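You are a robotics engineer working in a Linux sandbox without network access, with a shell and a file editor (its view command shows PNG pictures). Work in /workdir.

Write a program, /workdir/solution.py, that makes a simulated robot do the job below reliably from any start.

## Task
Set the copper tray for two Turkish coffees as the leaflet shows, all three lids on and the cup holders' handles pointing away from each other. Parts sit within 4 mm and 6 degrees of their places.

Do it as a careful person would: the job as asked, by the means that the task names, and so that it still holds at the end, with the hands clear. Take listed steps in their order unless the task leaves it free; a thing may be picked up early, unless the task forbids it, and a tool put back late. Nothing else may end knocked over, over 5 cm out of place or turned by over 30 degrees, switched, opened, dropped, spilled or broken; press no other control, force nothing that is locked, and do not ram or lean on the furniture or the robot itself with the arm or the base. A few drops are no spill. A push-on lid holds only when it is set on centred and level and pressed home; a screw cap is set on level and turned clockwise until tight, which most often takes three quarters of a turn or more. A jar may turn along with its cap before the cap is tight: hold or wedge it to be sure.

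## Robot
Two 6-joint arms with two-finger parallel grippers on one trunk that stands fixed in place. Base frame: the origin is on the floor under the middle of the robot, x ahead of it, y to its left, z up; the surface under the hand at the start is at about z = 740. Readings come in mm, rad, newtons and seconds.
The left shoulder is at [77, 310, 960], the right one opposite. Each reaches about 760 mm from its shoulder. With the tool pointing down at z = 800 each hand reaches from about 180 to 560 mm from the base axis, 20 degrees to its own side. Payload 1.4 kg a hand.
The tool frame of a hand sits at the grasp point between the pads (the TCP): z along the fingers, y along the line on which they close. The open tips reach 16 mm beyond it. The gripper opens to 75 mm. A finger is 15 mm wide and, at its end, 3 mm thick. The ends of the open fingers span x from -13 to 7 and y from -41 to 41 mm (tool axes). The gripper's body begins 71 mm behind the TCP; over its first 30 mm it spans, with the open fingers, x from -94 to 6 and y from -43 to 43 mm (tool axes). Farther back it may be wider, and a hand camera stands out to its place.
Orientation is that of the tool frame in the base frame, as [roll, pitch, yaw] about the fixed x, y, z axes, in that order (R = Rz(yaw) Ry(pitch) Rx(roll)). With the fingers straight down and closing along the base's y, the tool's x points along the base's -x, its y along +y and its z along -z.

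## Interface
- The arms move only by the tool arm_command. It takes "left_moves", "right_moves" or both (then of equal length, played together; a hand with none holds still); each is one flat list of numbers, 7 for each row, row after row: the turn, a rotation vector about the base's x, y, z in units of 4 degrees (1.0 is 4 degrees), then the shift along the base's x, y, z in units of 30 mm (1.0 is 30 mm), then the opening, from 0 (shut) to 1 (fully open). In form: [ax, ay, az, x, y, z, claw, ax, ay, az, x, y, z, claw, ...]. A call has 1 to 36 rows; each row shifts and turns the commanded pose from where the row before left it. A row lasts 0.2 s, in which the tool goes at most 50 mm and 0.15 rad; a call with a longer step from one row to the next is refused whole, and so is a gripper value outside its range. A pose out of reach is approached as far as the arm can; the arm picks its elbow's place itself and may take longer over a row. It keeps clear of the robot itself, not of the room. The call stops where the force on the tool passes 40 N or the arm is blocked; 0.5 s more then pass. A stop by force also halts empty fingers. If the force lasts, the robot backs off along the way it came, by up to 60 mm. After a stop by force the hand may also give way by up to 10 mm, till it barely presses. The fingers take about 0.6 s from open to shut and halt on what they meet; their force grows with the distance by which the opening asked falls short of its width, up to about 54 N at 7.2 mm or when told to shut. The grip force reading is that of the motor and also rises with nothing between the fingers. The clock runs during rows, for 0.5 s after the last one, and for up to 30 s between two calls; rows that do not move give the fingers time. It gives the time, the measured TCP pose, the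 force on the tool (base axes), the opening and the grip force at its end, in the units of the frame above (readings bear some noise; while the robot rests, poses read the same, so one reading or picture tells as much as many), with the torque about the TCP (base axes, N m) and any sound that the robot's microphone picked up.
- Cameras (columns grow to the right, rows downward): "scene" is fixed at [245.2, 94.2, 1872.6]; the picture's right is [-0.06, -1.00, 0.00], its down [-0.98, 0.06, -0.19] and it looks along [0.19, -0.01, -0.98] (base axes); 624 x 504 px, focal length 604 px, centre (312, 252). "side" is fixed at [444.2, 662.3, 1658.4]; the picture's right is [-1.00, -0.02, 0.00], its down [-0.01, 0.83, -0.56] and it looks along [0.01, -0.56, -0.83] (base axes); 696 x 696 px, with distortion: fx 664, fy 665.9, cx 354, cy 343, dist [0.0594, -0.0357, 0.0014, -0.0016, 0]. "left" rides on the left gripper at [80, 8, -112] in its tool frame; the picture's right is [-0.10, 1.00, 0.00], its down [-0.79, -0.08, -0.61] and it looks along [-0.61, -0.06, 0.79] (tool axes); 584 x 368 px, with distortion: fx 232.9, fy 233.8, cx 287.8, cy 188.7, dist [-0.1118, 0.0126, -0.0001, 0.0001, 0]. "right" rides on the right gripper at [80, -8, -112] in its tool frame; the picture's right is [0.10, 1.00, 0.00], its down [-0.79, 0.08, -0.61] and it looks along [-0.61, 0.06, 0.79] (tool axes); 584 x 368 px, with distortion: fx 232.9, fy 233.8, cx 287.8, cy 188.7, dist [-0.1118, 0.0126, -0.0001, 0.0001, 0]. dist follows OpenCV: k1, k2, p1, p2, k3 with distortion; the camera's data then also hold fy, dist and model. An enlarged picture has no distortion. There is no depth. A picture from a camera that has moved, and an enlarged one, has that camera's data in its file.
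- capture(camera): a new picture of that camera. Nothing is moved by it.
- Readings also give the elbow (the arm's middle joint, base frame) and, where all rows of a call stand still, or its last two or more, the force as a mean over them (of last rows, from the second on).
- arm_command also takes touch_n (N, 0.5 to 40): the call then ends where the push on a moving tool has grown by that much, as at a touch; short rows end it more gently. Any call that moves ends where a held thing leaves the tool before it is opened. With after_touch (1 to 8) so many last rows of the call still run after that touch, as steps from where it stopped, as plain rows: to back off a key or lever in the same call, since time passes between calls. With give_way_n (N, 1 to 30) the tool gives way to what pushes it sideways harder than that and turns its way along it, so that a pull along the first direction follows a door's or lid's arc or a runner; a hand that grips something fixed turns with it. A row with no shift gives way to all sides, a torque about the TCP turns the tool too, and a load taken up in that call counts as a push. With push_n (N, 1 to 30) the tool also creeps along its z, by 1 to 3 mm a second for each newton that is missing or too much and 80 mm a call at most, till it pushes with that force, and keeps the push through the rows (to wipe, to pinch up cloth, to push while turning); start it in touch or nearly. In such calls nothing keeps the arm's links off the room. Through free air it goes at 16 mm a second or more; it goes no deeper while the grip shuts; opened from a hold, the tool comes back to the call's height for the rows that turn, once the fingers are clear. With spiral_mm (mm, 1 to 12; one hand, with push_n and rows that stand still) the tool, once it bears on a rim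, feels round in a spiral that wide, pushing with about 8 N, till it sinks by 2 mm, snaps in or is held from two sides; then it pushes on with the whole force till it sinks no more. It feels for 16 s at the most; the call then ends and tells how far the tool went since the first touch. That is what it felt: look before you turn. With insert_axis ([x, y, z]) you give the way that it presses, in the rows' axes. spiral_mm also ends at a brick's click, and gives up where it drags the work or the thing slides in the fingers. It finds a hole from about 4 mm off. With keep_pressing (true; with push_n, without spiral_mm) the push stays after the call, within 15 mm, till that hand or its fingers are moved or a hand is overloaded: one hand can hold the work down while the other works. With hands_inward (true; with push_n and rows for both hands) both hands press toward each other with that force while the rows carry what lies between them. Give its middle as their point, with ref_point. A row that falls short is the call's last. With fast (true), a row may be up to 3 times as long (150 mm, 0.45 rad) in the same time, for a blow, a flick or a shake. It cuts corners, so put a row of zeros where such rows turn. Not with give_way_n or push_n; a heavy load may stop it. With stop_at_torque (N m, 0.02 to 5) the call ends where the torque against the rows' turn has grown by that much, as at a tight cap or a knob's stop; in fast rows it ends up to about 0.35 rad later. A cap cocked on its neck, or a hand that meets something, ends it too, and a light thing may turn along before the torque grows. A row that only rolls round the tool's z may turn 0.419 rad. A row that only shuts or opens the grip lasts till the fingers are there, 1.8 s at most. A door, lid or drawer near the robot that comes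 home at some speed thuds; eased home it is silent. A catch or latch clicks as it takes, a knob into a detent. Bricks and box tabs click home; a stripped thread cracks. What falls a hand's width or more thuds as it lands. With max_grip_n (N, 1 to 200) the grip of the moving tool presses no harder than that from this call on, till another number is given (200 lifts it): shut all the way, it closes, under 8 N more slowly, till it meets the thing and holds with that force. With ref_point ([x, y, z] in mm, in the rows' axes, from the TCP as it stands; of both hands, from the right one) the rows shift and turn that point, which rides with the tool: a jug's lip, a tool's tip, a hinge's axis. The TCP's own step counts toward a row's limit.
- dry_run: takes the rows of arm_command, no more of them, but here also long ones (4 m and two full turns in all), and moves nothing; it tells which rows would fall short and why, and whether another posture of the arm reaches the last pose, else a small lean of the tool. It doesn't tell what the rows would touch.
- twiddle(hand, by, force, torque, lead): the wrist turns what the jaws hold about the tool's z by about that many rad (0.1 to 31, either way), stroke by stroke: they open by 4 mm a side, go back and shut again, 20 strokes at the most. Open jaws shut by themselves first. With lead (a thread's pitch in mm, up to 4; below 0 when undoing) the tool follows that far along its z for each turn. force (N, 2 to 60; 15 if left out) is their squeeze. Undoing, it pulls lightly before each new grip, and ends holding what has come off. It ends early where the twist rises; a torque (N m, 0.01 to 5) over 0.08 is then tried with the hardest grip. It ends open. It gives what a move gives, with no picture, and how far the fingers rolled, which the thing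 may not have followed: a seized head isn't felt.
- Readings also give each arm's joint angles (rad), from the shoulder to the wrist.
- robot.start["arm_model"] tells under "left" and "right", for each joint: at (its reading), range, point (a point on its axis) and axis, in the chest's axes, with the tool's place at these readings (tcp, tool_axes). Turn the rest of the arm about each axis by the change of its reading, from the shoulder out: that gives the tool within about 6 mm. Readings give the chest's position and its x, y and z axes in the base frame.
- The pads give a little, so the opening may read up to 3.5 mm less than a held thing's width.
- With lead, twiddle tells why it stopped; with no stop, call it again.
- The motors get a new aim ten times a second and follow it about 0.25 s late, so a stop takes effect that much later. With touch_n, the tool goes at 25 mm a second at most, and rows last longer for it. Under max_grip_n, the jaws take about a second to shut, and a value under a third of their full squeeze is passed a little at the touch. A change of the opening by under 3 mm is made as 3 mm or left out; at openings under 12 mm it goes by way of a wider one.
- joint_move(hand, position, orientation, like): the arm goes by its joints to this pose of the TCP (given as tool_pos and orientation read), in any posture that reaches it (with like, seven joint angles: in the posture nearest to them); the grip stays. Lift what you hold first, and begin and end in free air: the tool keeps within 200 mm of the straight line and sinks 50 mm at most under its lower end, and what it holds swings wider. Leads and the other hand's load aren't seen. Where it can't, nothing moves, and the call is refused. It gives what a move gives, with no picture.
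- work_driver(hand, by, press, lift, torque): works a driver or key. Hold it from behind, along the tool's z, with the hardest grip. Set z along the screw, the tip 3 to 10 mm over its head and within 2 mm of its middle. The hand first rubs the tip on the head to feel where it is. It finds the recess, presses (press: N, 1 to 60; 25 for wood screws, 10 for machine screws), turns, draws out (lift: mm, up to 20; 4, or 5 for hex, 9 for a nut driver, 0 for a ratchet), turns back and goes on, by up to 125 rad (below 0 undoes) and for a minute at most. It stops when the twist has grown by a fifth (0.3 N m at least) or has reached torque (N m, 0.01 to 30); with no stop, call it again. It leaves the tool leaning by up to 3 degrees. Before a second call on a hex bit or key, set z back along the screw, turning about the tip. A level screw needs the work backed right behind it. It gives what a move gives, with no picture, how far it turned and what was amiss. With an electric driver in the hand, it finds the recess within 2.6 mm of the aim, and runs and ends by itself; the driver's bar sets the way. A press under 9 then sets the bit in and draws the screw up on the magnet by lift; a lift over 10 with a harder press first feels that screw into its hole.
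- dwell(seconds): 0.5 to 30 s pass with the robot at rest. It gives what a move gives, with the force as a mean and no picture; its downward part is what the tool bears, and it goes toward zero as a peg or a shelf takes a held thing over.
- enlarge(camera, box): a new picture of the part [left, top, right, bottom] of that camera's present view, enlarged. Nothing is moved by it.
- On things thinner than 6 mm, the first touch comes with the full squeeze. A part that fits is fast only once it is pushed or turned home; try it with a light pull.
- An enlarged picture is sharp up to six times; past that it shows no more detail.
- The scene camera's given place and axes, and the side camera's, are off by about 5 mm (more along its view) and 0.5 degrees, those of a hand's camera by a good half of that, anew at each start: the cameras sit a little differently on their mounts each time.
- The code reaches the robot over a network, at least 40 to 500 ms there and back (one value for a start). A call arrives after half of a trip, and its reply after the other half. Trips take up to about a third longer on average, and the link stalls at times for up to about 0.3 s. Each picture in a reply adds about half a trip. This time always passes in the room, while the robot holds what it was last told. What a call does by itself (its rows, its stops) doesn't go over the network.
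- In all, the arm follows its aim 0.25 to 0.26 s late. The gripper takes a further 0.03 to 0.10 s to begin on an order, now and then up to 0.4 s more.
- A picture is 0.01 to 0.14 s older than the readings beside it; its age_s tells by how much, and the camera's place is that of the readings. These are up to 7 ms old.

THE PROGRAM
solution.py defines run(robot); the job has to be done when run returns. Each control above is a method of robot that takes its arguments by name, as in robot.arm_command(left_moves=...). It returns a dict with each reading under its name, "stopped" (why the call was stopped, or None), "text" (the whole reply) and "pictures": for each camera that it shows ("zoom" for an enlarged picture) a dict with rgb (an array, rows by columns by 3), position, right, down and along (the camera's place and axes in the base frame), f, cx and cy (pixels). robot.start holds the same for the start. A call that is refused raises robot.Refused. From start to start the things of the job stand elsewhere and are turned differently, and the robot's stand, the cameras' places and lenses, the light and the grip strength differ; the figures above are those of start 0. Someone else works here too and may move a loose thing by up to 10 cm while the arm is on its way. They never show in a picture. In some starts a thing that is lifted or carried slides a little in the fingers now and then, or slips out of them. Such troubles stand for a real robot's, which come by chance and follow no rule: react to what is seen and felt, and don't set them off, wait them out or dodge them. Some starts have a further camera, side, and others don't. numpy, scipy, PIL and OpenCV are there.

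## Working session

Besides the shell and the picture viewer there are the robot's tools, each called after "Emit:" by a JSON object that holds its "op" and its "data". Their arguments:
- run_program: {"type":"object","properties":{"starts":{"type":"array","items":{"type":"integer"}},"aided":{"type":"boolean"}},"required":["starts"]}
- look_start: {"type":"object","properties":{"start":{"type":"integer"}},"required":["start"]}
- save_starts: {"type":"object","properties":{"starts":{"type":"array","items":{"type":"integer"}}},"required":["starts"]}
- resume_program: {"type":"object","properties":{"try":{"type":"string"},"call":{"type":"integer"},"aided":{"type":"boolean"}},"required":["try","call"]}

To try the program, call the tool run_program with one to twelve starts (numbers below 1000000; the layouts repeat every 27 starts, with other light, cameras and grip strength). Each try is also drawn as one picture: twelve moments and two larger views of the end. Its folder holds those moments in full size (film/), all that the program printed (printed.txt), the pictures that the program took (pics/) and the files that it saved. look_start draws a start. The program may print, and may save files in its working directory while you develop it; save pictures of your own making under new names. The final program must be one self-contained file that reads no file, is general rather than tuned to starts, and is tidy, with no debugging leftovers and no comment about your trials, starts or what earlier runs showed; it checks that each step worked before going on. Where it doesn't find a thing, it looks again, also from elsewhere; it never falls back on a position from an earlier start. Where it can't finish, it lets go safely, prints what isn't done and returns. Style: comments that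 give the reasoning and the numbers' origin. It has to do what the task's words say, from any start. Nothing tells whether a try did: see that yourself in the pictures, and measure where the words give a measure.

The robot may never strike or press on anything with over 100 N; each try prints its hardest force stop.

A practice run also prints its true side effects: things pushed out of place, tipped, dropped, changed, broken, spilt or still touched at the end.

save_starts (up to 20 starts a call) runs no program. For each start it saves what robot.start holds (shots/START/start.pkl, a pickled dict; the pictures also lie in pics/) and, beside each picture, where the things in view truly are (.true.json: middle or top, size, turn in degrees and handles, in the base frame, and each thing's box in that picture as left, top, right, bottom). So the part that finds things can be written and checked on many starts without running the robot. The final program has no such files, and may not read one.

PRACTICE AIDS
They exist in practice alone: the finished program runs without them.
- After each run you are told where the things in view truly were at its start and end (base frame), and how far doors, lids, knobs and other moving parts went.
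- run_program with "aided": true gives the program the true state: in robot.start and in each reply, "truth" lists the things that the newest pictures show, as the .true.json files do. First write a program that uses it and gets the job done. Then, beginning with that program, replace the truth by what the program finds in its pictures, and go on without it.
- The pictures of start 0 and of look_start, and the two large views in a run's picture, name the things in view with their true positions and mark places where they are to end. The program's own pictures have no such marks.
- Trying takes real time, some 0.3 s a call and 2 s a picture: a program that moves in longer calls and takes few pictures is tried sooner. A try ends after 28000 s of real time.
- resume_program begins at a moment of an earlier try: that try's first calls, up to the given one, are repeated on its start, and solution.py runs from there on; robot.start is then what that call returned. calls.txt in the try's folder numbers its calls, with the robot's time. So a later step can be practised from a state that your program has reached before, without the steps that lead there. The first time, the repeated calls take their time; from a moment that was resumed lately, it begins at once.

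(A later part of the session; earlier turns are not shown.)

View /workdir/pics/a.png

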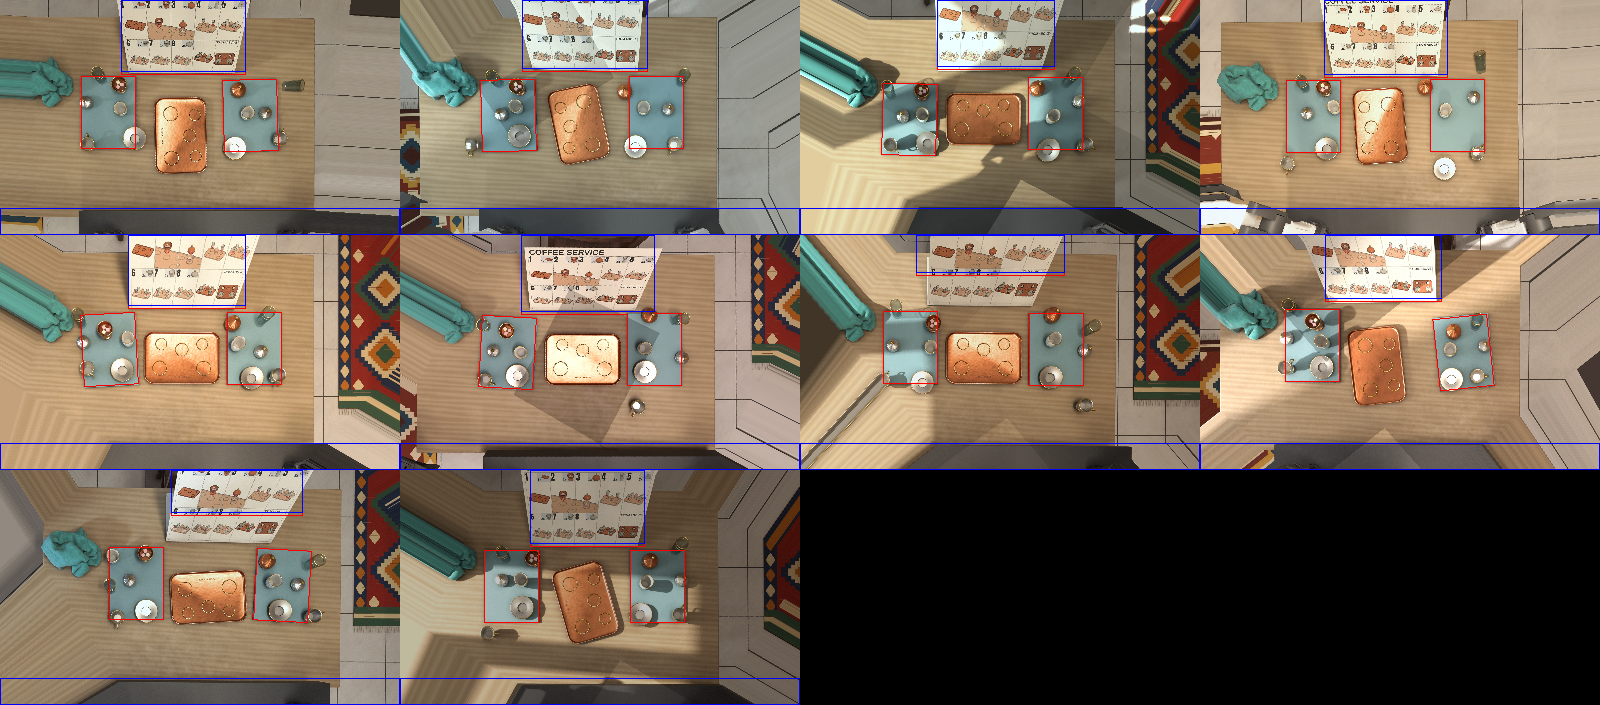

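```bash
cd /workdir && ls -la . parts dev && wc -l parts/*.py && cat parts/p0_head.py parts/p1_shapes.py
```

```text
.:
total 48
drwxr-xr-x  8 agent agent 4096 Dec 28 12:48 .
drwxr-xr-x 22 root  root  4096 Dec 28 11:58 ..
drwxr-xr-x  3 agent agent 4096 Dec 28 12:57 dev
-rw-r--r--  1 agent agent  910 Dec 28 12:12 kin0.py
drwxr-xr-x  2 agent agent 4096 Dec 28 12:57 parts
drwxr-xr-x  2 agent agent 4096 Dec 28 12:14 pics
drwxr-xr-x 19 agent agent 4096 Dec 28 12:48 runs
drwxr-xr-x 42 agent agent 4096 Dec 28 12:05 shots
-rw-r--r--  1 agent agent  346 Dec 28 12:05 show.py
-rw-r--r--  1 agent agent 1252 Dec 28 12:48 solution.py
drwxr-xr-x  3 agent agent 4096 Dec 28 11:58 start0
-rw-r--r--  1 agent agent  809 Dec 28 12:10 tr.py

dev:
total 179732
drwxr-xr-x 3 agent agent      4096 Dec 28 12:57 .
drwxr-xr-x 8 agent agent      4096 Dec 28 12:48 ..
drwxr-xr-x 2 agent agent      4096 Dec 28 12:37 __pycache__
-rw-r--r-- 1 agent agent       285 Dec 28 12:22 build.py
-rw-r--r-- 1 agent agent      1321 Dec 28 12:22 core.py
-rw-r--r-- 1 agent agent 183719374 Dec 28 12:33 fits.pkl
-rw-r--r-- 1 agent agent    225486 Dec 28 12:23 kin.pkl
-rw-r--r-- 1 agent agent      2330 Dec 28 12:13 lib0.py
-rw-r--r-- 1 agent agent       529 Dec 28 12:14 mont.py
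-rw-r--r-- 1 agent agent       835 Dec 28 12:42 plot.py
-rw-r--r-- 1 agent agent      1139 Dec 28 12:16 rect.py
-rw-r--r-- 1 agent agent      4521 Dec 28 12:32 refine.py
-rw-r--r-- 1 agent agent       511 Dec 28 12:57 t1.py
-rw-r--r-- 1 agent agent       898 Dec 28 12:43 t10.py
-rw-r--r-- 1 agent agent      1606 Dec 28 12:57 t11.py
-rw-r--r-- 1 agent agent       938 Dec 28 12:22 t2.py
-rw-r--r-- 1 agent agent      1356 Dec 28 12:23 t3.py
-rw-r--r-- 1 agent agent      1316 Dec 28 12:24 t4.py
-rw-r--r-- 1 agent agent      1552 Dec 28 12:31 t5.py
-rw-r--r-- 1 agent agent       513 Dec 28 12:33 t6.py
-rw-r--r-- 1 agent agent      2543 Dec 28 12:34 t7.py
-rw-r--r-- 1 agent agent      3370 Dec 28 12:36 t8.py
-rw-r--r-- 1 agent agent       805 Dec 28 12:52 t9.py
-rw-r--r-- 1 agent agent       246 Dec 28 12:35 x0.pkl

parts:
total 60
drwxr-xr-x 2 agent agent  4096 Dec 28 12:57 .
drwxr-xr-x 8 agent agent  4096 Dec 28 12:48 ..
-rw-r--r-- 1 agent agent  3025 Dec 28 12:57 p0_head.py
-rw-r--r-- 1 agent agent 16156 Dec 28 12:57 p1_shapes.py
-rw-r--r-- 1 agent agent 14311 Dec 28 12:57 p2_vision.py
-rw-r--r-- 1 agent agent  2976 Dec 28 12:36 p3_kin.py
-rw-r--r-- 1 agent agent 12216 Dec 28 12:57 p4_table.py
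   98 parts/p0_head.py
  295 parts/p1_shapes.py
  261 parts/p2_vision.py
   58 parts/p3_kin.py
  210 parts/p4_table.py
  922 total
"""Sets the copper tray for two Turkish coffees, in the order of the leaflet.

Every part is a body of revolution with gold rims or a gold knob, so it is found by
laying the edges of its known shape onto the pictures.  The scene camera gives a map
of the table.  The hand's camera then sees the part, the fingers and the seat in one
picture, which takes the arm's own errors out of each grasp and each setting down.
Lengths are in mm, angles in rad unless a name or a comment says degrees.
"""
import math
from functools import cached_property

import cv2
import numpy as np
from scipy.linalg import block_diag
from scipy.spatial.transform import Rotation

TABLE = 740.0            # height of the table top, from the robot's data sheet
BOARD = 8.0              # thickness of the two boards that the parts wait on
UP = np.array([0.0, 0.0, 1.0])


# ------------------------------------------------------------------ small geometry

def unit(v):
    v = np.asarray(v, float)
    return v / np.maximum(np.linalg.norm(v, axis=-1, keepdims=True), 1e-12)


def turn(vector):
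    """Rotation matrix of a rotation vector."""
    return cv2.Rodrigues(np.asarray(vector, float))[0]


def turn_of(matrix):
    """Rotation vector of a rotation matrix."""
    return Rotation.from_matrix(matrix).as_rotvec()


def about_z(angle):
    c, s = math.cos(angle), math.sin(angle)
    return np.array([[c, -s, 0.0], [s, c, 0.0], [0.0, 0.0, 1.0]])


def swing(a, b):
    """The least rotation that takes the unit vector a to b."""
    axis = np.cross(a, b)
    sine = np.linalg.norm(axis)
    if sine < 1e-9:
        axis = np.cross(a, [1.0, 0.0, 0.0] if abs(a[0]) < 0.9 else [0.0, 1.0, 0.0])
    return turn(unit(axis) * math.atan2(sine, np.dot(a, b)))


def degrees_between(a, b):
    return math.degrees(math.acos(np.clip(np.dot(a, b), -1.0, 1.0)))


def wrap(angle):
    return (angle + math.pi) % (2 * math.pi) - math.pi


def direction(azimuth, from_up):
    s = math.sin(from_up)
    return np.array([s * math.cos(azimuth), s * math.sin(azimuth), math.cos(from_up)])


class Pose:
    """A frame: origin p and axes R (as columns)."""

    def __init__(self, p=(0.0, 0.0, 0.0), R=np.eye(3)):
        self.p, self.R = np.array(p, float), np.array(R, float)

    def __mul__(self, other):
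        return Pose(self.p + self.R @ other.p, self.R @ other.R)

    def inverse(self):
        return Pose(-self.R.T @ self.p, self.R.T)

    def out(self, points):
        """Points of this frame, in the outer frame."""
        return np.asarray(points, float) @ self.R.T + self.p

    def into(self, points):
        """Points of the outer frame, in this frame."""
        return (np.asarray(points, float) - self.p) @ self.R

    def shifted(self, shift):
        return Pose(self.p + shift, self.R)

    def turned(self, R, pivot):
        return Pose(pivot + R @ (self.p - pivot), R @ self.R)

    @property
    def axis(self):
        return self.R[:, 2]

    @property
    def yaw(self):
        return math.atan2(self.R[1, 0], self.R[0, 0])


# ------------------------------------------------------------------ the parts' shapes
# All sizes were measured in enlarged pictures.  A part's frame has its origin in the
# middle of its foot and z along its axis; a holder's handle lies along +x.

PLAIN, WIRE, GOLD_EDGE = 0, 1, 2     # an edge of any colour, a gold tube, a knob's outline


def circle(radius, z, step, middle=(0.0, 0.0)):
    """Points, tangents and outward normals round a level circle."""
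    n = max(10, int(2 * math.pi * radius / step))
    a = (np.arange(n) + 0.5) * 2 * math.pi / n
    out = np.c_[np.cos(a), np.sin(a), np.zeros(n)]
    return out * radius + [*middle, z], np.c_[-out[:, 1], out[:, 0], np.zeros(n)], out


def along_line(corners, step):
    """Evenly spaced points and tangents along a polygon line."""
    corners = np.asarray(corners, float)
    s = np.r_[0, np.cumsum(np.linalg.norm(np.diff(corners, axis=0), axis=1))]
    n = max(1, int(round(s[-1] / step)))
    at = (np.arange(n) + 0.5) * s[-1] / n
    k = np.searchsorted(s, at) - 1
    tangents = unit(corners[k + 1] - corners[k])
    return corners[k] + tangents * (at - s[k])[:, None], tangents


def edge_rows(points, tangents, normals, kind, width):
    """Edge samples as rows: point, tangent, outward normal, kind, half width."""
    n = len(points)
    return np.c_[points, tangents, normals, np.full(n, kind), np.full(n, width)]


class Shape:
    """A body of revolution.

    outline: (r, z) from the middle of the foot outward and up;  hollow: (r, z) of the
    inside, from the rim down;  wires: (r, z, tube radius) of gold rings;  creases:
    (r, z) of other circles that show;  knob: height from which the outline is gold.
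    """

    def __init__(self, name, outline, hollow=(), wires=(), creases=(), knob=None,
                 handle=None, clear=False):
        self.name, self.wires, self.creases = name, wires, creases
        self.knob, self.handle, self.clear = knob, handle, clear
        self.outline = np.array(outline, float)
        self.radius = max([self.outline[:, 0].max()] + [r + t for r, _, t in wires])
        self.height = max([self.outline[:, 1].max()] + [z + t for _, z, t in wires])
        self.foot = self.outline[1, 0]
        self.middle = np.array([0.0, 0.0, self.height / 2])
        self.bound = math.hypot(self.radius, self.height / 2)
        # Signed distance to the material over (r, z), in cells of a quarter mm.
        cut = np.array(list(outline) + list(hollow), float)
        solid = np.zeros((4 * 200, 4 * 120), np.uint8)
        cv2.fillPoly(solid, [np.round((cut + [0, 60]) * 4).astype(np.int32)], 1)
        for r, z, t in wires:
            cv2.circle(solid, (round(r * 4), round((z + 60) * 4)), round(t * 4), 1, -1)
        self.field = (cv2.distanceTransform(1 - solid, cv2.DIST_L2, 5)
                      - cv2.distanceTransform(solid, cv2.DIST_L2, 5)) / 4
        # It can rest on each long side of its convex hull: the tilts of its axis then.
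        hull = cv2.convexHull(np.float32(np.vstack([self.outline, self.outline * [-1, 1]])))[:, 0]
        sides = np.roll(hull, -1, axis=0) - hull
        self.rests = [math.atan2(abs(dz), dr) for (dr, dz), corner in zip(sides, hull)
                      if dz >= 0 and 0 < np.dot(self.middle[1:] - corner, [dr, dz]) < dr * dr + dz * dz]

    def drop(self, R):
        """How far the lowest point lies under the origin when the part has the axes R."""
        return float(np.max(self.outline @ [math.hypot(R[0, 2], R[1, 2]), -R[2, 2]]))

    def resting(self, xy, height, azimuth=0.0, tilt=0.0):
        """The pose with the middle over xy, the lowest point at that height, and the axis
        tilted toward the azimuth."""
        R = about_z(azimuth) @ turn([0, tilt, 0])
        return Pose([*(np.asarray(xy)[:2] - (R @ self.middle)[:2]), height + self.drop(R)], R)

    def hull_points(self):
        """Points all round the outside, for the test of what a held part would touch."""
        return np.vstack([circle(r, z, 12.0)[0] for r, z in along_line(self.outline, 10.0)[0]]
                         + [circle(*self.outline[self.outline[:, 0].argmax()], 8.0)[0], circle(self.foot, 0, 8.0)[0]]
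                         + ([self.handle] if self.handle else []))

    def distance(self, points, with_handle=True):
        """Distance of points (own frame) from the body, negative inside it."""
        r = np.hypot(points[..., 0], points[..., 1])
        rows = np.clip((points[..., 2] + 60) * 4 + 0.5, 0, 799).astype(np.intp)
        d = self.field[rows, np.minimum(r * 4 + 0.5, 479).astype(np.intp)]
        if self.handle and with_handle:          # the handle counts as a disc, 19 mm across
            disc = np.maximum(np.hypot(points[..., 0] - 35.5, points[..., 2] - 31.5) - 7.5, 0)
            d = np.minimum(d, np.hypot(disc, points[..., 1]) - HANDLE_TUBE)
        return d

    def hides(self, points, eye):
        """Which of the points (own frame) the body hides from the eye."""
        hidden = np.zeros(len(points), bool)
        rays = unit(eye - points)
        nearest = np.sum((self.middle - points) * rays, axis=1)
        miss = np.linalg.norm(points + rays * nearest[:, None] - self.middle, axis=1)
        near = (miss < self.bound) & (nearest > -self.bound)
        if near.any() and not self.clear:
            s = nearest[near, None] + np.arange(-self.bound, self.bound, 1.0)
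            d = self.distance(points[near, None] + rays[near, None] * s[..., None], with_handle=False)
            hidden[near] = ((d < -0.6) & (s > 1.0)).any(axis=1)
        return hidden

    def edges(self, eye, step, with_handle=True):
        """The edges as seen from the eye (own frame), hidden ones included."""
        rows = [edge_rows(*circle(r, z, step), WIRE, t) for r, z, t in self.wires]
        rows += [edge_rows(*circle(r, z, step), PLAIN, 0) for r, z in self.creases]
        if self.handle is not None and with_handle:
            points, tangents = along_line(self.handle, step / 2)
            rows.append(edge_rows(points, tangents, 0 * points, WIRE, HANDLE_TUBE))
        line = self.outline
        runs = unit(np.diff(line, axis=0))
        normals = np.c_[runs[:, 1], -runs[:, 0]]
        far, azimuth = max(math.hypot(eye[0], eye[1]), 1e-6), math.atan2(eye[1], eye[0])
        for k, (nr, nz) in enumerate(normals):
            gold = self.knob is not None and line[k, 1] >= self.knob
            kind, spacing = (GOLD_EDGE, step / 2.5) if gold else (PLAIN, step)
            # A cone shows its outline along the two lines where the rays graze it.
            if abs(nr) > 1e-3 and np.linalg.norm(line[k + 1] - line[k]) > 0.4 * spacing:
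                r, z = along_line(line[k:k + 2], spacing)[0].T
                cosine = (r - nz * (eye[2] - z) / nr) / far
                seen = np.abs(cosine) < 1
                off = np.arccos(cosine[seen])
                a = azimuth + np.r_[off, -off]
                out = np.c_[np.cos(a), np.sin(a), 0 * a]
                r, z = np.tile(r[seen], 2)[:, None], np.tile(z[seen], 2)[:, None]
                rows.append(edge_rows(out * r + UP * z, out * runs[k, 0] + UP * runs[k, 1],
                                      out * nr + UP * nz, kind, 0))
            # A convex corner shows where only one of its two faces looks at the eye.
            if k and runs[k - 1, 0] * runs[k, 1] - runs[k - 1, 1] * runs[k, 0] > 0:
                points, tangents, out = circle(*line[k], spacing)
                below, above = out * normals[k - 1, 0] + UP * normals[k - 1, 1], out * nr + UP * nz
                a = np.sum(below * (eye - points), axis=1)[:, None]
                b = np.sum(above * (eye - points), axis=1)[:, None]
                seen = (a * b < 0)[:, 0]
                rows.append(edge_rows(points[seen], tangents[seen],
                                      unit(below * np.abs(b) + above * np.abs(a))[seen], kind, 0))
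        return np.vstack(rows)


HANDLE_TUBE = 2.0
HANDLE = [(x, 0, z) for x, z in [(27.8, 38.0), (37.4, 39.1), (40.3, 38.1), (42.7, 35.2),
                                 (43.1, 29.4), (40.9, 25.5), (37.9, 24.4), (26.8, 23.7)]]


def with_knob(dome, top):
    """A lid's outline: both domes carry the same knob, 19.5 mm high on its neck."""
    return dome + [(2.5, top - 19.5), (2.5, top - 15.7), (5.6, top - 13.2), (5.75, top - 6.6), (0, top)]


SAUCER = Shape('saucer', [(0, 0), (25, 0), (24.5, 4.5), (44.4, 13)],
               hollow=[(44.4, 14.5), (19, 7.7), (18, 3.5), (0, 3.5)],
               wires=[(44.6, 14.5, 1.0)], creases=[(18.95, 7.7)])
HOLDER = Shape('holder', [(0, 0), (16.6, 0), (16.9, 3.5), (7.5, 10), (7, 13.5), (24.3, 22.5), (25.7, 41)],
               hollow=[(24.2, 41), (22, 22.5), (14, 17), (0, 17)],
               wires=[(26.0, 41.85, 1.0), (24.05, 23.0, 0.6)], creases=[(16.85, 3.55)], handle=HANDLE)
CUP = Shape('cup', [(0, 0), (12.9, 0), (18, 5.7), (20.6, 11.5), (22.3, 19.5), (23.9, 34), (25.1, 44)],
            hollow=[(22.6, 44), (20, 21), (11, 4), (0, 4)], wires=[(24.3, 44.5, 1.0)])
GLASS = Shape('glass', [(0, 0), (18.6, 0), (22.7, 71)], hollow=[(20.5, 71), (17, 7), (0, 7)],
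              wires=[(21.8, 72.0, 1.0), (22.2, 60.4, 0.5)], clear=True)
BOWL = Shape('bowl', [(0, 0), (21.6, 0), (22, 2.5), (6.8, 8.4), (7, 16.4), (27.7, 26.9), (29.4, 43)],
             hollow=[(27, 43), (25, 28), (0, 28)], wires=[(28.85, 43.8, 1.0)])
CUP_LID = Shape('cup lid', with_knob([(0, 0), (22.4, 0), (22.4, 4), (25.4, 4), (25.8, 5.3), (24.2, 12.9),
                                      (21.8, 15.3), (11, 21)], 45), knob=25)
BOWL_LID = Shape('bowl lid', with_knob([(0, 0), (26.8, 0), (26.8, 4), (30.1, 4), (30.5, 5.2), (28.7, 16.2),
                                        (27.2, 19.3), (16.9, 27.1)], 56), knob=36)


class TrayShape:
    """The tray: x along its length, +y toward the glasses, origin on the table."""

    name, clear = 'tray', True
    half, corner, height, floor = np.array([150.0, 102.0]), 34.5, 14.0, 3.5
    middle = np.array([0.0, 0.0, 5.0])
    bound = 175.0
    # Middle and radius of the raised gold rings that take the feet.
    rings = {'bowl': (0.0, 35.5, 25.15),
             'glass-': (-82.0, 57.5, 22.15), 'glass+': (82.0, 57.5, 22.15),
             'saucer-': (-88.0, -38.5, 28.15), 'saucer+': (88.0, -38.5, 28.15)}
    ring_z, ring_tube = 5.0, 1.5

    def edges(self, eye, step, with_handle=True):
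        rows = [edge_rows(*circle(r, self.ring_z, step, (x, y)), WIRE, self.ring_tube)
                for x, y, r in self.rings.values()]
        # The rolled rim is a tube of 2 mm radius; only its outer side is a sure edge.
        line = []
        for k, signs in enumerate([(1, 1), (-1, 1), (-1, -1), (1, -1), (1, 1)]):
            for a in (k + np.linspace(0, 1, 7)[:1 if k == 4 else 7]) * math.pi / 2:
                xy = signs * (self.half - self.corner) + (self.corner - 2) * np.array([math.cos(a), math.sin(a)])
                line.append([*xy, self.height - 2])
        points, tangents = along_line(line, 3 * step)
        outward = np.cross(tangents, UP)
        free = np.sum(outward * unit(eye - points), axis=1) < 0.15       # no wall shows below it
        return np.vstack(rows + [edge_rows(points, tangents, outward, PLAIN, 2.0)[free]])

    def hides(self, points, eye):
        return np.zeros(len(points), bool)

    def distance(self, points):
        """Distance from the floor, or from the rim, which is 8 mm wide with its slope."""
        d = np.abs(points[..., :2]) - (self.half - self.corner)
        outside = np.linalg.norm(np.maximum(d, 0), axis=-1) + np.minimum(d.max(axis=-1), 0) - self.corner
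        floor = np.where(outside < 0, points[..., 2] - self.floor, np.inf)
        return np.minimum(floor, np.hypot(np.maximum(np.abs(outside + 4) - 4, 0),
                                          np.maximum(points[..., 2] - self.height, 0)))


TRAY = TrayShape()


class HandShape:
    """The gripper in its tool frame, as its own and the other hand's camera show it.  A finger
    is a wedge: straight at x = 7, with a flat pad 12.5 mm wide at the tip."""

    name, tip = 'hand', 14.2
    heights = [-71, -55, -50, -40, -27, -13.5, tip]
    far_side = [-94, -94, -85, -60, -38, -27.2, -6]
    thickness = [26, 25, 23, 18.5, 13, 7.1, 2.3]

    def __init__(self, gap):
        self.gap = gap

    def edges(self, eye, step, with_handle=True):
        """The outline of the open fingers: the pad's tip and far side, and the finger's back."""
        rows = []
        for line, normal in (([(-37.4, 0, -27), (-6, 0, self.tip), (6.5, 0, self.tip)], (0, -1, 0)),
                             ([(6.9, 2.3, 13.5), (6.9, 7.1, -13.5), (6.9, 19, -42)], (0, 1, 0)),
                             ([(6.5, 0, self.tip), (6.5, 2, self.tip)], (0, 0, 1))):
            for mirror in ([1, 1, 1], [1, -1, 1]):
                points, tangents = along_line((np.array(line) + [0, self.gap / 2, 0]) * mirror,
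                                              step / 4 if normal[2] else step)
                rows.append(edge_rows(points, tangents, 0 * points + np.multiply(normal, mirror), PLAIN, 0))
        return np.vstack(rows)

    def hides(self, points, eye):
        rays = points - eye
        first = (8 - eye[0]) / np.minimum(rays[:, 0], -1e-6)
        last = np.minimum.reduce([np.ones(len(rays)), (self.tip + 1 - eye[2]) / np.maximum(rays[:, 2], 1e-6),
                                  (-95 - eye[0]) / np.minimum(rays[:, 0], -1e-6)])
        s = first[:, None] + (last - first)[:, None] * np.linspace(0, 1, 30)
        x, y, z = np.moveaxis(eye + rays[:, None] * s[..., None], 2, 0)
        y = np.abs(y) - self.gap / 2
        finger = ((y > -0.8) & (y < np.interp(z, self.heights, self.thickness) + 1.5)
                  & (x > np.interp(z, self.heights, self.far_side) - 1.5))
        return (first < last) & (finger | ((z < -58) & (y < 30))).any(axis=1)

    def balls(self, camera):
        """Rows of x, y, z, radius that cover the hand.  Away from the tips the radii hold a
        margin, since an error of the hand's tilt counts more there."""
        rows = []
        for z in (self.tip + 1, 8, 0, -9, -19, -30, -42, -55, -70):
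            far, thick = np.interp(z, self.heights, self.far_side), np.interp(z, self.heights, self.thickness)
            margin = max(0.0, -z / 14)
            for x in np.linspace(far, 7, 2 + int((7 - far) / (9 + 2 * margin))):
                rows += [(x, sign * (self.gap / 2 + y), z, margin) for sign in (1, -1) for y in (0, thick)]
        rows += [(x, y, -86, 21) for x in (-79, -56, -32, -9) for y in (-29, 0, 29)]
        rows += [(-44, 0, z, 48) for z in (-125, -166)]
        rows += [(*(camera * [k, 1, 1] + [4, 0, -4]), 14 if k < 1 else 25) for k in (0.25, 0.5, 0.75, 1)]
        return np.array(rows, float)


class Thing:
    """A shape at a pose."""

    def __init__(self, shape, pose):
        self.shape, self.pose = shape, pose
        self.score = self.gold = self.seen = 0       # how well it showed in the last fit
        self.flat = False                            # known to stand level on a known height

    @property
    def middle(self):
        return self.pose.out(self.shape.middle)

    @property
    def tilt(self):
        return degrees_between(self.pose.axis, UP)

    def hides(self, points, eye):
        return self.shape.hides(self.pose.into(points), self.pose.into(eye))

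    def edges(self, eye, step, screens=(), with_handle=True, handle_only=False):
        """The edges that the eye sees, in the base frame; screens may hide some."""
        rows = self.shape.edges(self.pose.into(eye), step, with_handle)
        if handle_only:
            rows = rows[rows[:, 10] == HANDLE_TUBE]
        rows[:, 0:3] = self.pose.out(rows[:, 0:3])
        rows[:, 3:6] = rows[:, 3:6] @ self.pose.R.T
        rows[:, 6:9] = rows[:, 6:9] @ self.pose.R.T
        rows = rows[np.abs(np.sum(rows[:, 3:6] * unit(eye - rows[:, :3]), axis=1)) < 0.97]
        for screen in [s for s in screens if s is not self] + [self] * isinstance(self.shape, Shape):
            lifted = rows[:, :3] + 0.3 * rows[:, 6:9] + unit(eye - rows[:, :3]) * rows[:, 10:11] / 2
            rows = rows[~screen.hides(lifted, eye)]
        return rows
```

```bash
cd /workdir && cat parts/p2_vision.py parts/p3_kin.py
```

```text
# ------------------------------------------------------------------ pictures and fitting

def channels(rgb):
    """Brightness, two hues and goldness.  They are logarithms, so that shade and a
    colour cast shift them evenly and leave the steps at edges as they are."""
    r, g, b = cv2.split(np.log(rgb.astype(np.float32) + 12))
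    gold = g - b - 0.5 * np.abs(r - g - 0.2)      # gold has r - g near 0.2, copper near 0.55
    return cv2.merge([(r + g + b) / 3, 1.5 * (r - g), 1.5 * (g - b), gold])


class View:
    """A picture with its camera; the pose's axes are right, down and along."""

    def __init__(self, picture, pose=None):
        axes = np.array([picture['right'], picture['down'], picture['along']]).T
        self.pose = pose or Pose(picture['position'], Rotation.from_matrix(axes).as_matrix())
        self.f = np.array([picture['f'], picture.get('fy', picture['f'])])
        self.centre = np.array([picture['cx'], picture['cy']])
        self.dist = picture.get('dist')
        self.rgb = picture['rgb']
        self.size = np.array(self.rgb.shape[1::-1])
        self.pyramid = [self.rgb]

    @cached_property
    def data(self):
        return cv2.GaussianBlur(channels(self.rgb), (0, 0), 0.7)

    def project(self, points):
        """Pixel coordinates (from the picture's corner) and depths of points."""
        q = self.pose.into(np.atleast_2d(points))
        depth = np.maximum(q[:, 2], 1e-3)
        xy = np.clip(q[:, :2] / depth[:, None], -3, 3)
        if self.dist is not None:
            k1, k2, p1, p2, k3 = self.dist
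            x, y = xy.T
            r2 = x * x + y * y
            k = 1 + r2 * (k1 + r2 * (k2 + r2 * k3))
            xy = np.c_[x * k + 2 * p1 * x * y + p2 * (r2 + 2 * x * x),
                       y * k + p1 * (r2 + 2 * y * y) + 2 * p2 * x * y]
        return xy * self.f + self.centre, depth

    def shows(self, points, border=0.0):
        uv, depth = self.project(points)
        return (depth > 20) & np.all((uv > border) & (uv < self.size - border), axis=1)

    def sample(self, image, uv):
        uv = (uv - 0.5).astype(np.float32)
        return cv2.remap(image, uv[..., 0], uv[..., 1], cv2.INTER_LINEAR, borderMode=cv2.BORDER_REPLICATE)

    def across(self, rows):
        """For edge samples: pixels, the picture's normals there, and pixels per mm."""
        uv = self.project(rows[:, :3])[0]
        side = unit(np.cross(rows[:, 3:6], rows[:, :3] - self.pose.p))
        side *= np.where(np.sum(side * rows[:, 6:9], axis=1) < 0, -1, 1)[:, None]
        run = unit(self.project(rows[:, :3] + 0.1 * rows[:, 3:6])[0] - uv)
        normal = np.c_[run[:, 1], -run[:, 0]]
        scale = np.sum((self.project(rows[:, :3] + 0.1 * side)[0] - uv) * normal, axis=1) / 0.1
        return uv, normal * np.sign(scale)[:, None], np.maximum(np.abs(scale), 1e-3), side

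    def measure(self, rows, reach):
        """Looks across each edge sample, reach mm to either side.  Gives the direction of
        the look, the offsets (mm) and strengths (0 to 1) of the best three edges found,
        and the size of a pixel."""
        uv, normal, scale, side = self.across(rows)
        kind, width = rows[:, 9], rows[:, 10] * scale
        half = int(2 * (reach * np.median(scale) + width.max()) + 8)
        t = np.arange(-half, half + 1) * 0.5
        uv = uv + normal * (width * (kind == PLAIN))[:, None]
        line = uv[:, None] + normal[:, None] * t[:, None]
        run = 1.5 * np.c_[-normal[:, 1], normal[:, 0]][:, None]
        data = sum(self.sample(self.data, line + k * run) for k in (-1, 0, 1)) / 3
        slope = np.zeros_like(data)
        slope[:, 2:-2] = data[:, 4:] - data[:, :-4]
        plain = np.linalg.norm(slope[..., :3], axis=2)
        gold = np.ascontiguousarray(slope[..., 3])
        # A wire is a rise of goldness and a fall, its own width apart.
        column, row = np.meshgrid(np.arange(len(t)) + 0.5, np.arange(len(rows)) + 0.5)
        apart = 2 * np.hypot(width, 1.0)[:, None] - 0.3
        rise = np.maximum(self.sample(gold, np.dstack([column - apart, row])), 0)
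        fall = np.maximum(-self.sample(gold, np.dstack([column + apart, row])), 0)
        response = np.where(kind[:, None] == WIRE, np.sqrt(rise * fall),
                            np.where(kind[:, None] == PLAIN, plain, np.maximum(-gold, 0)))
        left, mid, right = response[:, :-2], response[:, 1:-1], response[:, 2:]
        offset = (t[1:-1] + 0.25 * (right - left) / np.maximum(2 * mid - left - right, 1e-6)) / scale[:, None]
        peak = (mid > left) & (mid >= right) & (np.abs(offset) < reach)
        strength = np.where(peak, mid * mid / (mid * mid + 0.08 ** 2), 0)    # grain stays under 0.04
        best = np.argsort(-strength * (1 - 0.4 * np.minimum(np.abs(offset) / reach, 1)), axis=1)[:, :3]
        return (side, np.take_along_axis(np.where(peak, offset, 0), best, 1),
                np.take_along_axis(strength, best, 1), 1 / scale)

    def ray_to(self, uv, height):
        """Where the ray through a pixel (of a picture without distortion) is at that height."""
        ray = self.pose.R @ [*((uv - self.centre) / self.f), 1.0]
        return self.pose.p + ray * (height - self.pose.p[2]) / min(ray[2], -0.05)

    def facing(self, point, half, scale, along=None):
        """What a camera in the same place would show that looks straight at the point (or along
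        the given way), half mm to each side of it at scale pixels per mm."""
        along = unit(point - self.pose.p) if along is None else along
        right = unit(np.cross(self.pose.R[:, 1], along))
        down = np.cross(along, right)
        n = int(half * scale)
        x, y = np.meshgrid(*[(np.arange(2 * n) + 0.5 - n) / scale] * 2)
        points = point + x.reshape(-1, 1) * right + y.reshape(-1, 1) * down
        off_x, off_y, distance = np.array([right, down, along]) @ (point - self.pose.p)
        halvings = int(np.clip(math.log2(self.f[0] / distance / scale) + 0.3, 0, 3))
        while len(self.pyramid) <= halvings:
            self.pyramid.append(cv2.resize(self.pyramid[-1], None, fx=0.5, fy=0.5, interpolation=cv2.INTER_AREA))
        uv = self.project(points)[0].reshape(2 * n, 2 * n, 2) / 2 ** halvings
        return View(dict(position=self.pose.p, right=right, down=down, along=along, f=distance * scale,
                         cx=n - off_x * scale, cy=n - off_y * scale, rgb=self.sample(self.pyramid[halvings], uv)))


def stitched(tiles):
    """One picture from enlarged parts of a camera's view."""
    f = tiles[0]['f']
    boxes = [np.array([-t['cx'], -t['cy'], t['rgb'].shape[1] - t['cx'], t['rgb'].shape[0] - t['cy']]) * f / t['f']
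             for t in tiles]
    corner = np.min(boxes, axis=0)[:2]
    width, height = np.round(np.max(boxes, axis=0)[2:] - corner).astype(int)
    rgb = np.zeros((height, width, 3), np.uint8)
    for tile, box in zip(tiles, boxes):
        k = f / tile['f']
        rgb = cv2.warpAffine(tile['rgb'], np.c_[k * np.eye(2), box[:2] - corner + (k - 1) / 2], (width, height),
                             rgb, cv2.INTER_NEAREST, cv2.BORDER_TRANSPARENT)
    return dict(tiles[0], rgb=rgb, cx=-corner[0], cy=-corner[1])


def spread_of(level, up, tilt, yaw):
    """A covariance from mm level and up and from degrees of tilt and of yaw."""
    return np.diag(np.r_[level, level, up, np.radians([tilt, tilt, yaw])] ** 2)


class Freedom:
    """Things or views that may move as one in a fit, and how far that is likely: the
    covariance of their shift and of their turn about the pivot."""

    def __init__(self, members, pivot, covariance):
        self.members, self.pivot = members, np.array(pivot, float)
        self.covariance = self.left_over = covariance        # before the fit and after it
        self.moved = np.zeros(6)

    def apply(self, twist):
        R = turn(twist[3:])
        for member in self.members:
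            member.pose = member.pose.turned(R, self.pivot).shifted(twist[:3])
        self.pivot = self.pivot + twist[:3]
        self.moved += twist


def loose(thing, level=10.0, up=10.0, tilt=15.0, yaw=15.0):
    return Freedom([thing], thing.middle, spread_of(level, up, tilt, yaw))


def fit(views, things, freedoms, reaches, screens=(), step=3.0, with_handle=True):
    """Moves the freedoms till the things' edges lie on those of the pictures.  Each round
    looks less far.  Sets each thing's score: the share of its edges that were found."""
    screens = list(screens)
    prior = block_diag(*[np.linalg.inv(f.covariance) for f in freedoms])
    for reach in reaches:
        parts = []
        for index, thing in enumerate(things):
            rows = thing.edges(views[0].pose.p, step, screens, with_handle)
            for view in views:                      # the sharpest view comes first
                shown = view.shows(rows[:, :3], 5) if len(rows) else np.zeros(0, bool)
                seen, rows = rows[shown], rows[~shown]
                if len(seen) == 0:
                    continue
                side, offset, strength, pixel = view.measure(seen, reach)
                jacobian = np.hstack([((thing in f.members) - (view in f.members))
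                                      * np.c_[side, np.cross(seen[:, :3] - f.pivot, side)] for f in freedoms])
                parts.append((jacobian, offset, strength, pixel, seen[:, 9], np.full(len(seen), index)))
        for thing in things:
            thing.score = thing.gold = thing.seen = 0
        if not parts:
            return
        jacobian, offset, strength, pixel, kind, owner = map(np.concatenate, zip(*parts))
        # An edge is good to half a pixel; the shapes to 0.15 mm at wires, 0.4 mm elsewhere.
        noise = np.hypot(0.5 * pixel, np.where(kind == PLAIN, 0.4, 0.15))
        moved = np.concatenate([f.moved for f in freedoms])
        twist = np.zeros(len(prior))
        for share in (0.6, 0.45, 0.3, 0.2, 0.12):
            sigma = np.hypot(share * reach, noise)[:, None]
            miss = offset - (jacobian @ twist)[:, None]
            weight = strength * np.exp(-0.5 * (miss / sigma) ** 2)
            weight /= weight.sum(axis=1, keepdims=True) + 0.15
            # Neighbouring samples share their errors: about six of them count as one.
            weight /= 6 * (noise[:, None] ** 2 + 0.25 * (sigma ** 2 - noise[:, None] ** 2))
            normal = jacobian.T @ (jacobian * weight.sum(axis=1)[:, None]) + prior
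            twist = np.linalg.solve(normal, jacobian.T @ (weight * offset).sum(axis=1) - prior @ moved)
        for k, freedom in enumerate(freedoms):
            freedom.apply(twist[6 * k:6 * k + 6])
    miss = offset - (jacobian @ twist)[:, None]
    found = (strength * np.exp(-0.125 * (miss / noise[:, None]) ** 2)).max(axis=1)
    for index, thing in enumerate(things):
        own, gold = owner == index, (owner == index) & (kind != PLAIN)
        thing.seen = int(own.sum())
        thing.score = float(found[own].sum() / (own.sum() + 3))
        thing.gold = float(found[gold].sum() / (gold.sum() + 1))
    left_over = np.linalg.inv(normal)
    for k, freedom in enumerate(freedoms):
        freedom.left_over = left_over[6 * k:6 * k + 6, 6 * k:6 * k + 6]


class Finder:
    """Finds where in a view a set of edges fits, by adding up shifted maps of edges in
    each direction.  It is meant for views with about one pixel per mm."""

    def __init__(self, view):
        self.view, self.maps = view, {}

    def map(self, kind, sector):
        if (kind, sector) not in self.maps:
            data = self.view.data
            n = np.array([math.cos(sector * math.pi / 8), math.sin(sector * math.pi / 8)])

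            def at(image, shift):
                return cv2.warpAffine(image, np.c_[np.eye(2), -shift], image.shape[1::-1],
                                      borderMode=cv2.BORDER_REPLICATE)
            gold, run = np.ascontiguousarray(data[..., 3]), np.array([-n[1], n[0]])
            if kind == WIRE:
                value = gold - np.maximum(at(gold, 2.5 * n), at(gold, -2.5 * n))
                value -= 0.7 * np.maximum(gold - np.maximum(at(gold, 2.5 * run), at(gold, -2.5 * run)), 0)
            elif kind == GOLD_EDGE:
                value = 0.7 * (at(gold, -1.2 * n) - at(gold, 1.2 * n) - np.abs(at(gold, run) - at(gold, -run)))
            else:
                value = (np.linalg.norm((at(data, n) - at(data, -n))[..., :3], axis=2)
                         - np.linalg.norm((at(data, run) - at(data, -run))[..., :3], axis=2))
            value = np.maximum(value, 0) ** 2
            value = cv2.dilate(value / (value + 0.08 ** 2), np.ones((3, 3), np.uint8))
            value = cv2.GaussianBlur(value, (0, 0), 0.9)
            # Where edges are everywhere, as in print, one more of them tells little.
            self.maps[kind, sector] = value - 0.7 * cv2.blur(value, (21, 21))
        return self.maps[kind, sector]

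    def scores(self, rows, border, roll=0.0):
        """How well the edges fit when the picture's middle is moved to each pixel that is at
        least border away from its sides; they may be rolled about that middle."""
        uv, normal, scale, _ = self.view.across(rows)
        kinds = rows[:, 9].astype(int)
        uv = uv + normal * (rows[:, 10] * scale * (kinds == PLAIN))[:, None] - self.view.size / 2
        corners = np.round(uv @ about_z(roll)[:2, :2].T).astype(int) + border
        angles = np.arctan2(normal[:, 1], normal[:, 0]) + roll
        sectors = np.round(angles * 8 / math.pi).astype(int) % np.where(kinds == GOLD_EDGE, 16, 8)
        inside = np.all((corners >= 0) & (corners <= 2 * border), axis=1)
        w, h = self.view.size - 2 * border
        total = np.zeros((h, w), np.float32)
        for (x, y), kind, sector in zip(corners[inside].tolist(), kinds[inside].tolist(), sectors[inside].tolist()):
            total += self.map(kind, sector)[y:y + h, x:x + w]
        return total / (inside.sum() + 4)

    def best(self, rows, border, count=1, roll=0.0):
        """The best places for the edges: their scores, and their shifts in pixels."""
        scores, found = self.scores(rows, border, roll), []
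        for _ in range(count):
            _, value, _, (x, y) = cv2.minMaxLoc(scores)
            found.append((value, np.array([x, y]) + border - self.view.size / 2))
            cv2.circle(scores, (x, y), 12, -1.0, -1)
        return found


# ------------------------------------------------------------------ the arms' geometry
# Link lengths and ranges are those of robot.start["arm_model"].  The third of the seven
# joint readings is always zero and is left out.  side is +1 for the left arm, -1 for the right.

LOW = np.array([-2.583, -1.536, 0.035, -1.536, 0.035, -2.059])
HIGH = np.array([3.019, 2.059, 3.054, 1.536, 3.107, 2.059])
DOWN = np.diag([-1.0, 1.0, -1.0])                 # the tool's axes with the fingers straight down
FLANGE = np.array([-44.0, 0.0, -166.3])           # from the last wrist joint to the TCP
UPPER_ARM, FOREARM, WRIST = 264.0, np.array([245.0, 0.0, 60.0]), 74.0


def lean(azimuth, tilt):
    """Tool axes with the fingers tilted from straight down toward the azimuth."""
    return about_z(azimuth) @ turn([0, -tilt, 0]) @ DOWN


def shoulder(side):
    return np.array([60.0, 300.0 * side, 960.0])


def chain(q, side):
    """The tool's pose, and a point on each joint's axis with the axis's direction."""
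    R = about_z(-side * q[0])
    points = [shoulder(side), shoulder(side) + 20 * R[:, 0]]
    axes = [-side * UP] + [R[:, 1]] * 3
    for angle, link in ((q[1], UPPER_ARM * UP), (q[2] - math.pi / 2, FOREARM), (q[3] - math.pi / 2, -WRIST * UP)):
        R = R @ turn([0, angle, 0])
        points.append(points[-1] + R @ link)
    axes.append(side * R[:, 0])
    R = R @ turn([side * (q[4] - math.pi / 2), 0, 0]) @ about_z(side * q[5])
    return (Pose(points[-1] + R @ FLANGE, R @ DOWN),
            np.array(points + points[-1:]), np.array(axes + [side * R[:, 2]]))


def joints_for(p, R, side):
    """Joint angles for tool poses (any leading dimensions), and their slack: how far the
    nearest joint is from its stop, in rad; below zero where the pose is out of reach."""
    F = R @ DOWN
    d = p - F @ FLANGE - shoulder(side)
    bearing = np.arctan2(d[..., 1], d[..., 0])
    c, s = np.cos(bearing)[..., None], np.sin(bearing)[..., None]
    ahead, across = c * F[..., 0, :] + s * F[..., 1, :], c * F[..., 1, :] - s * F[..., 0, :]
    pitch = np.arctan2(ahead[..., 2], F[..., 2, 2])
    x = np.hypot(d[..., 0], d[..., 1]) - 20 + WRIST * np.sin(pitch)
    z = d[..., 2] + WRIST * np.cos(pitch)
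    fore = np.linalg.norm(FOREARM)
    cosine = (x * x + z * z - UPPER_ARM ** 2 - fore ** 2) / (2 * UPPER_ARM * fore)
    bend = np.arccos(np.clip(cosine, -1, 1))
    q1 = np.arctan2(x, z) - np.arctan2(fore * np.sin(bend), UPPER_ARM + fore * np.cos(bend))
    q2 = bend + math.atan2(FOREARM[2], FOREARM[0])
    q = np.stack([-side * bearing, q1, q2, pitch + math.pi - q1 - q2,
                  math.pi / 2 - side * np.arcsin(np.clip(across[..., 2], -1, 1)),
                  side * np.arctan2(across[..., 0], across[..., 1])], axis=-1)
    # The stretched elbow counts as a stop, too: 0.3 rad before it the wrist has 6 mm to go.
    stretch = np.where(cosine > 1, 1 - cosine, bend) - 0.3
    return q, np.minimum(np.minimum(q - LOW, HIGH - q).min(axis=-1), stretch)
```

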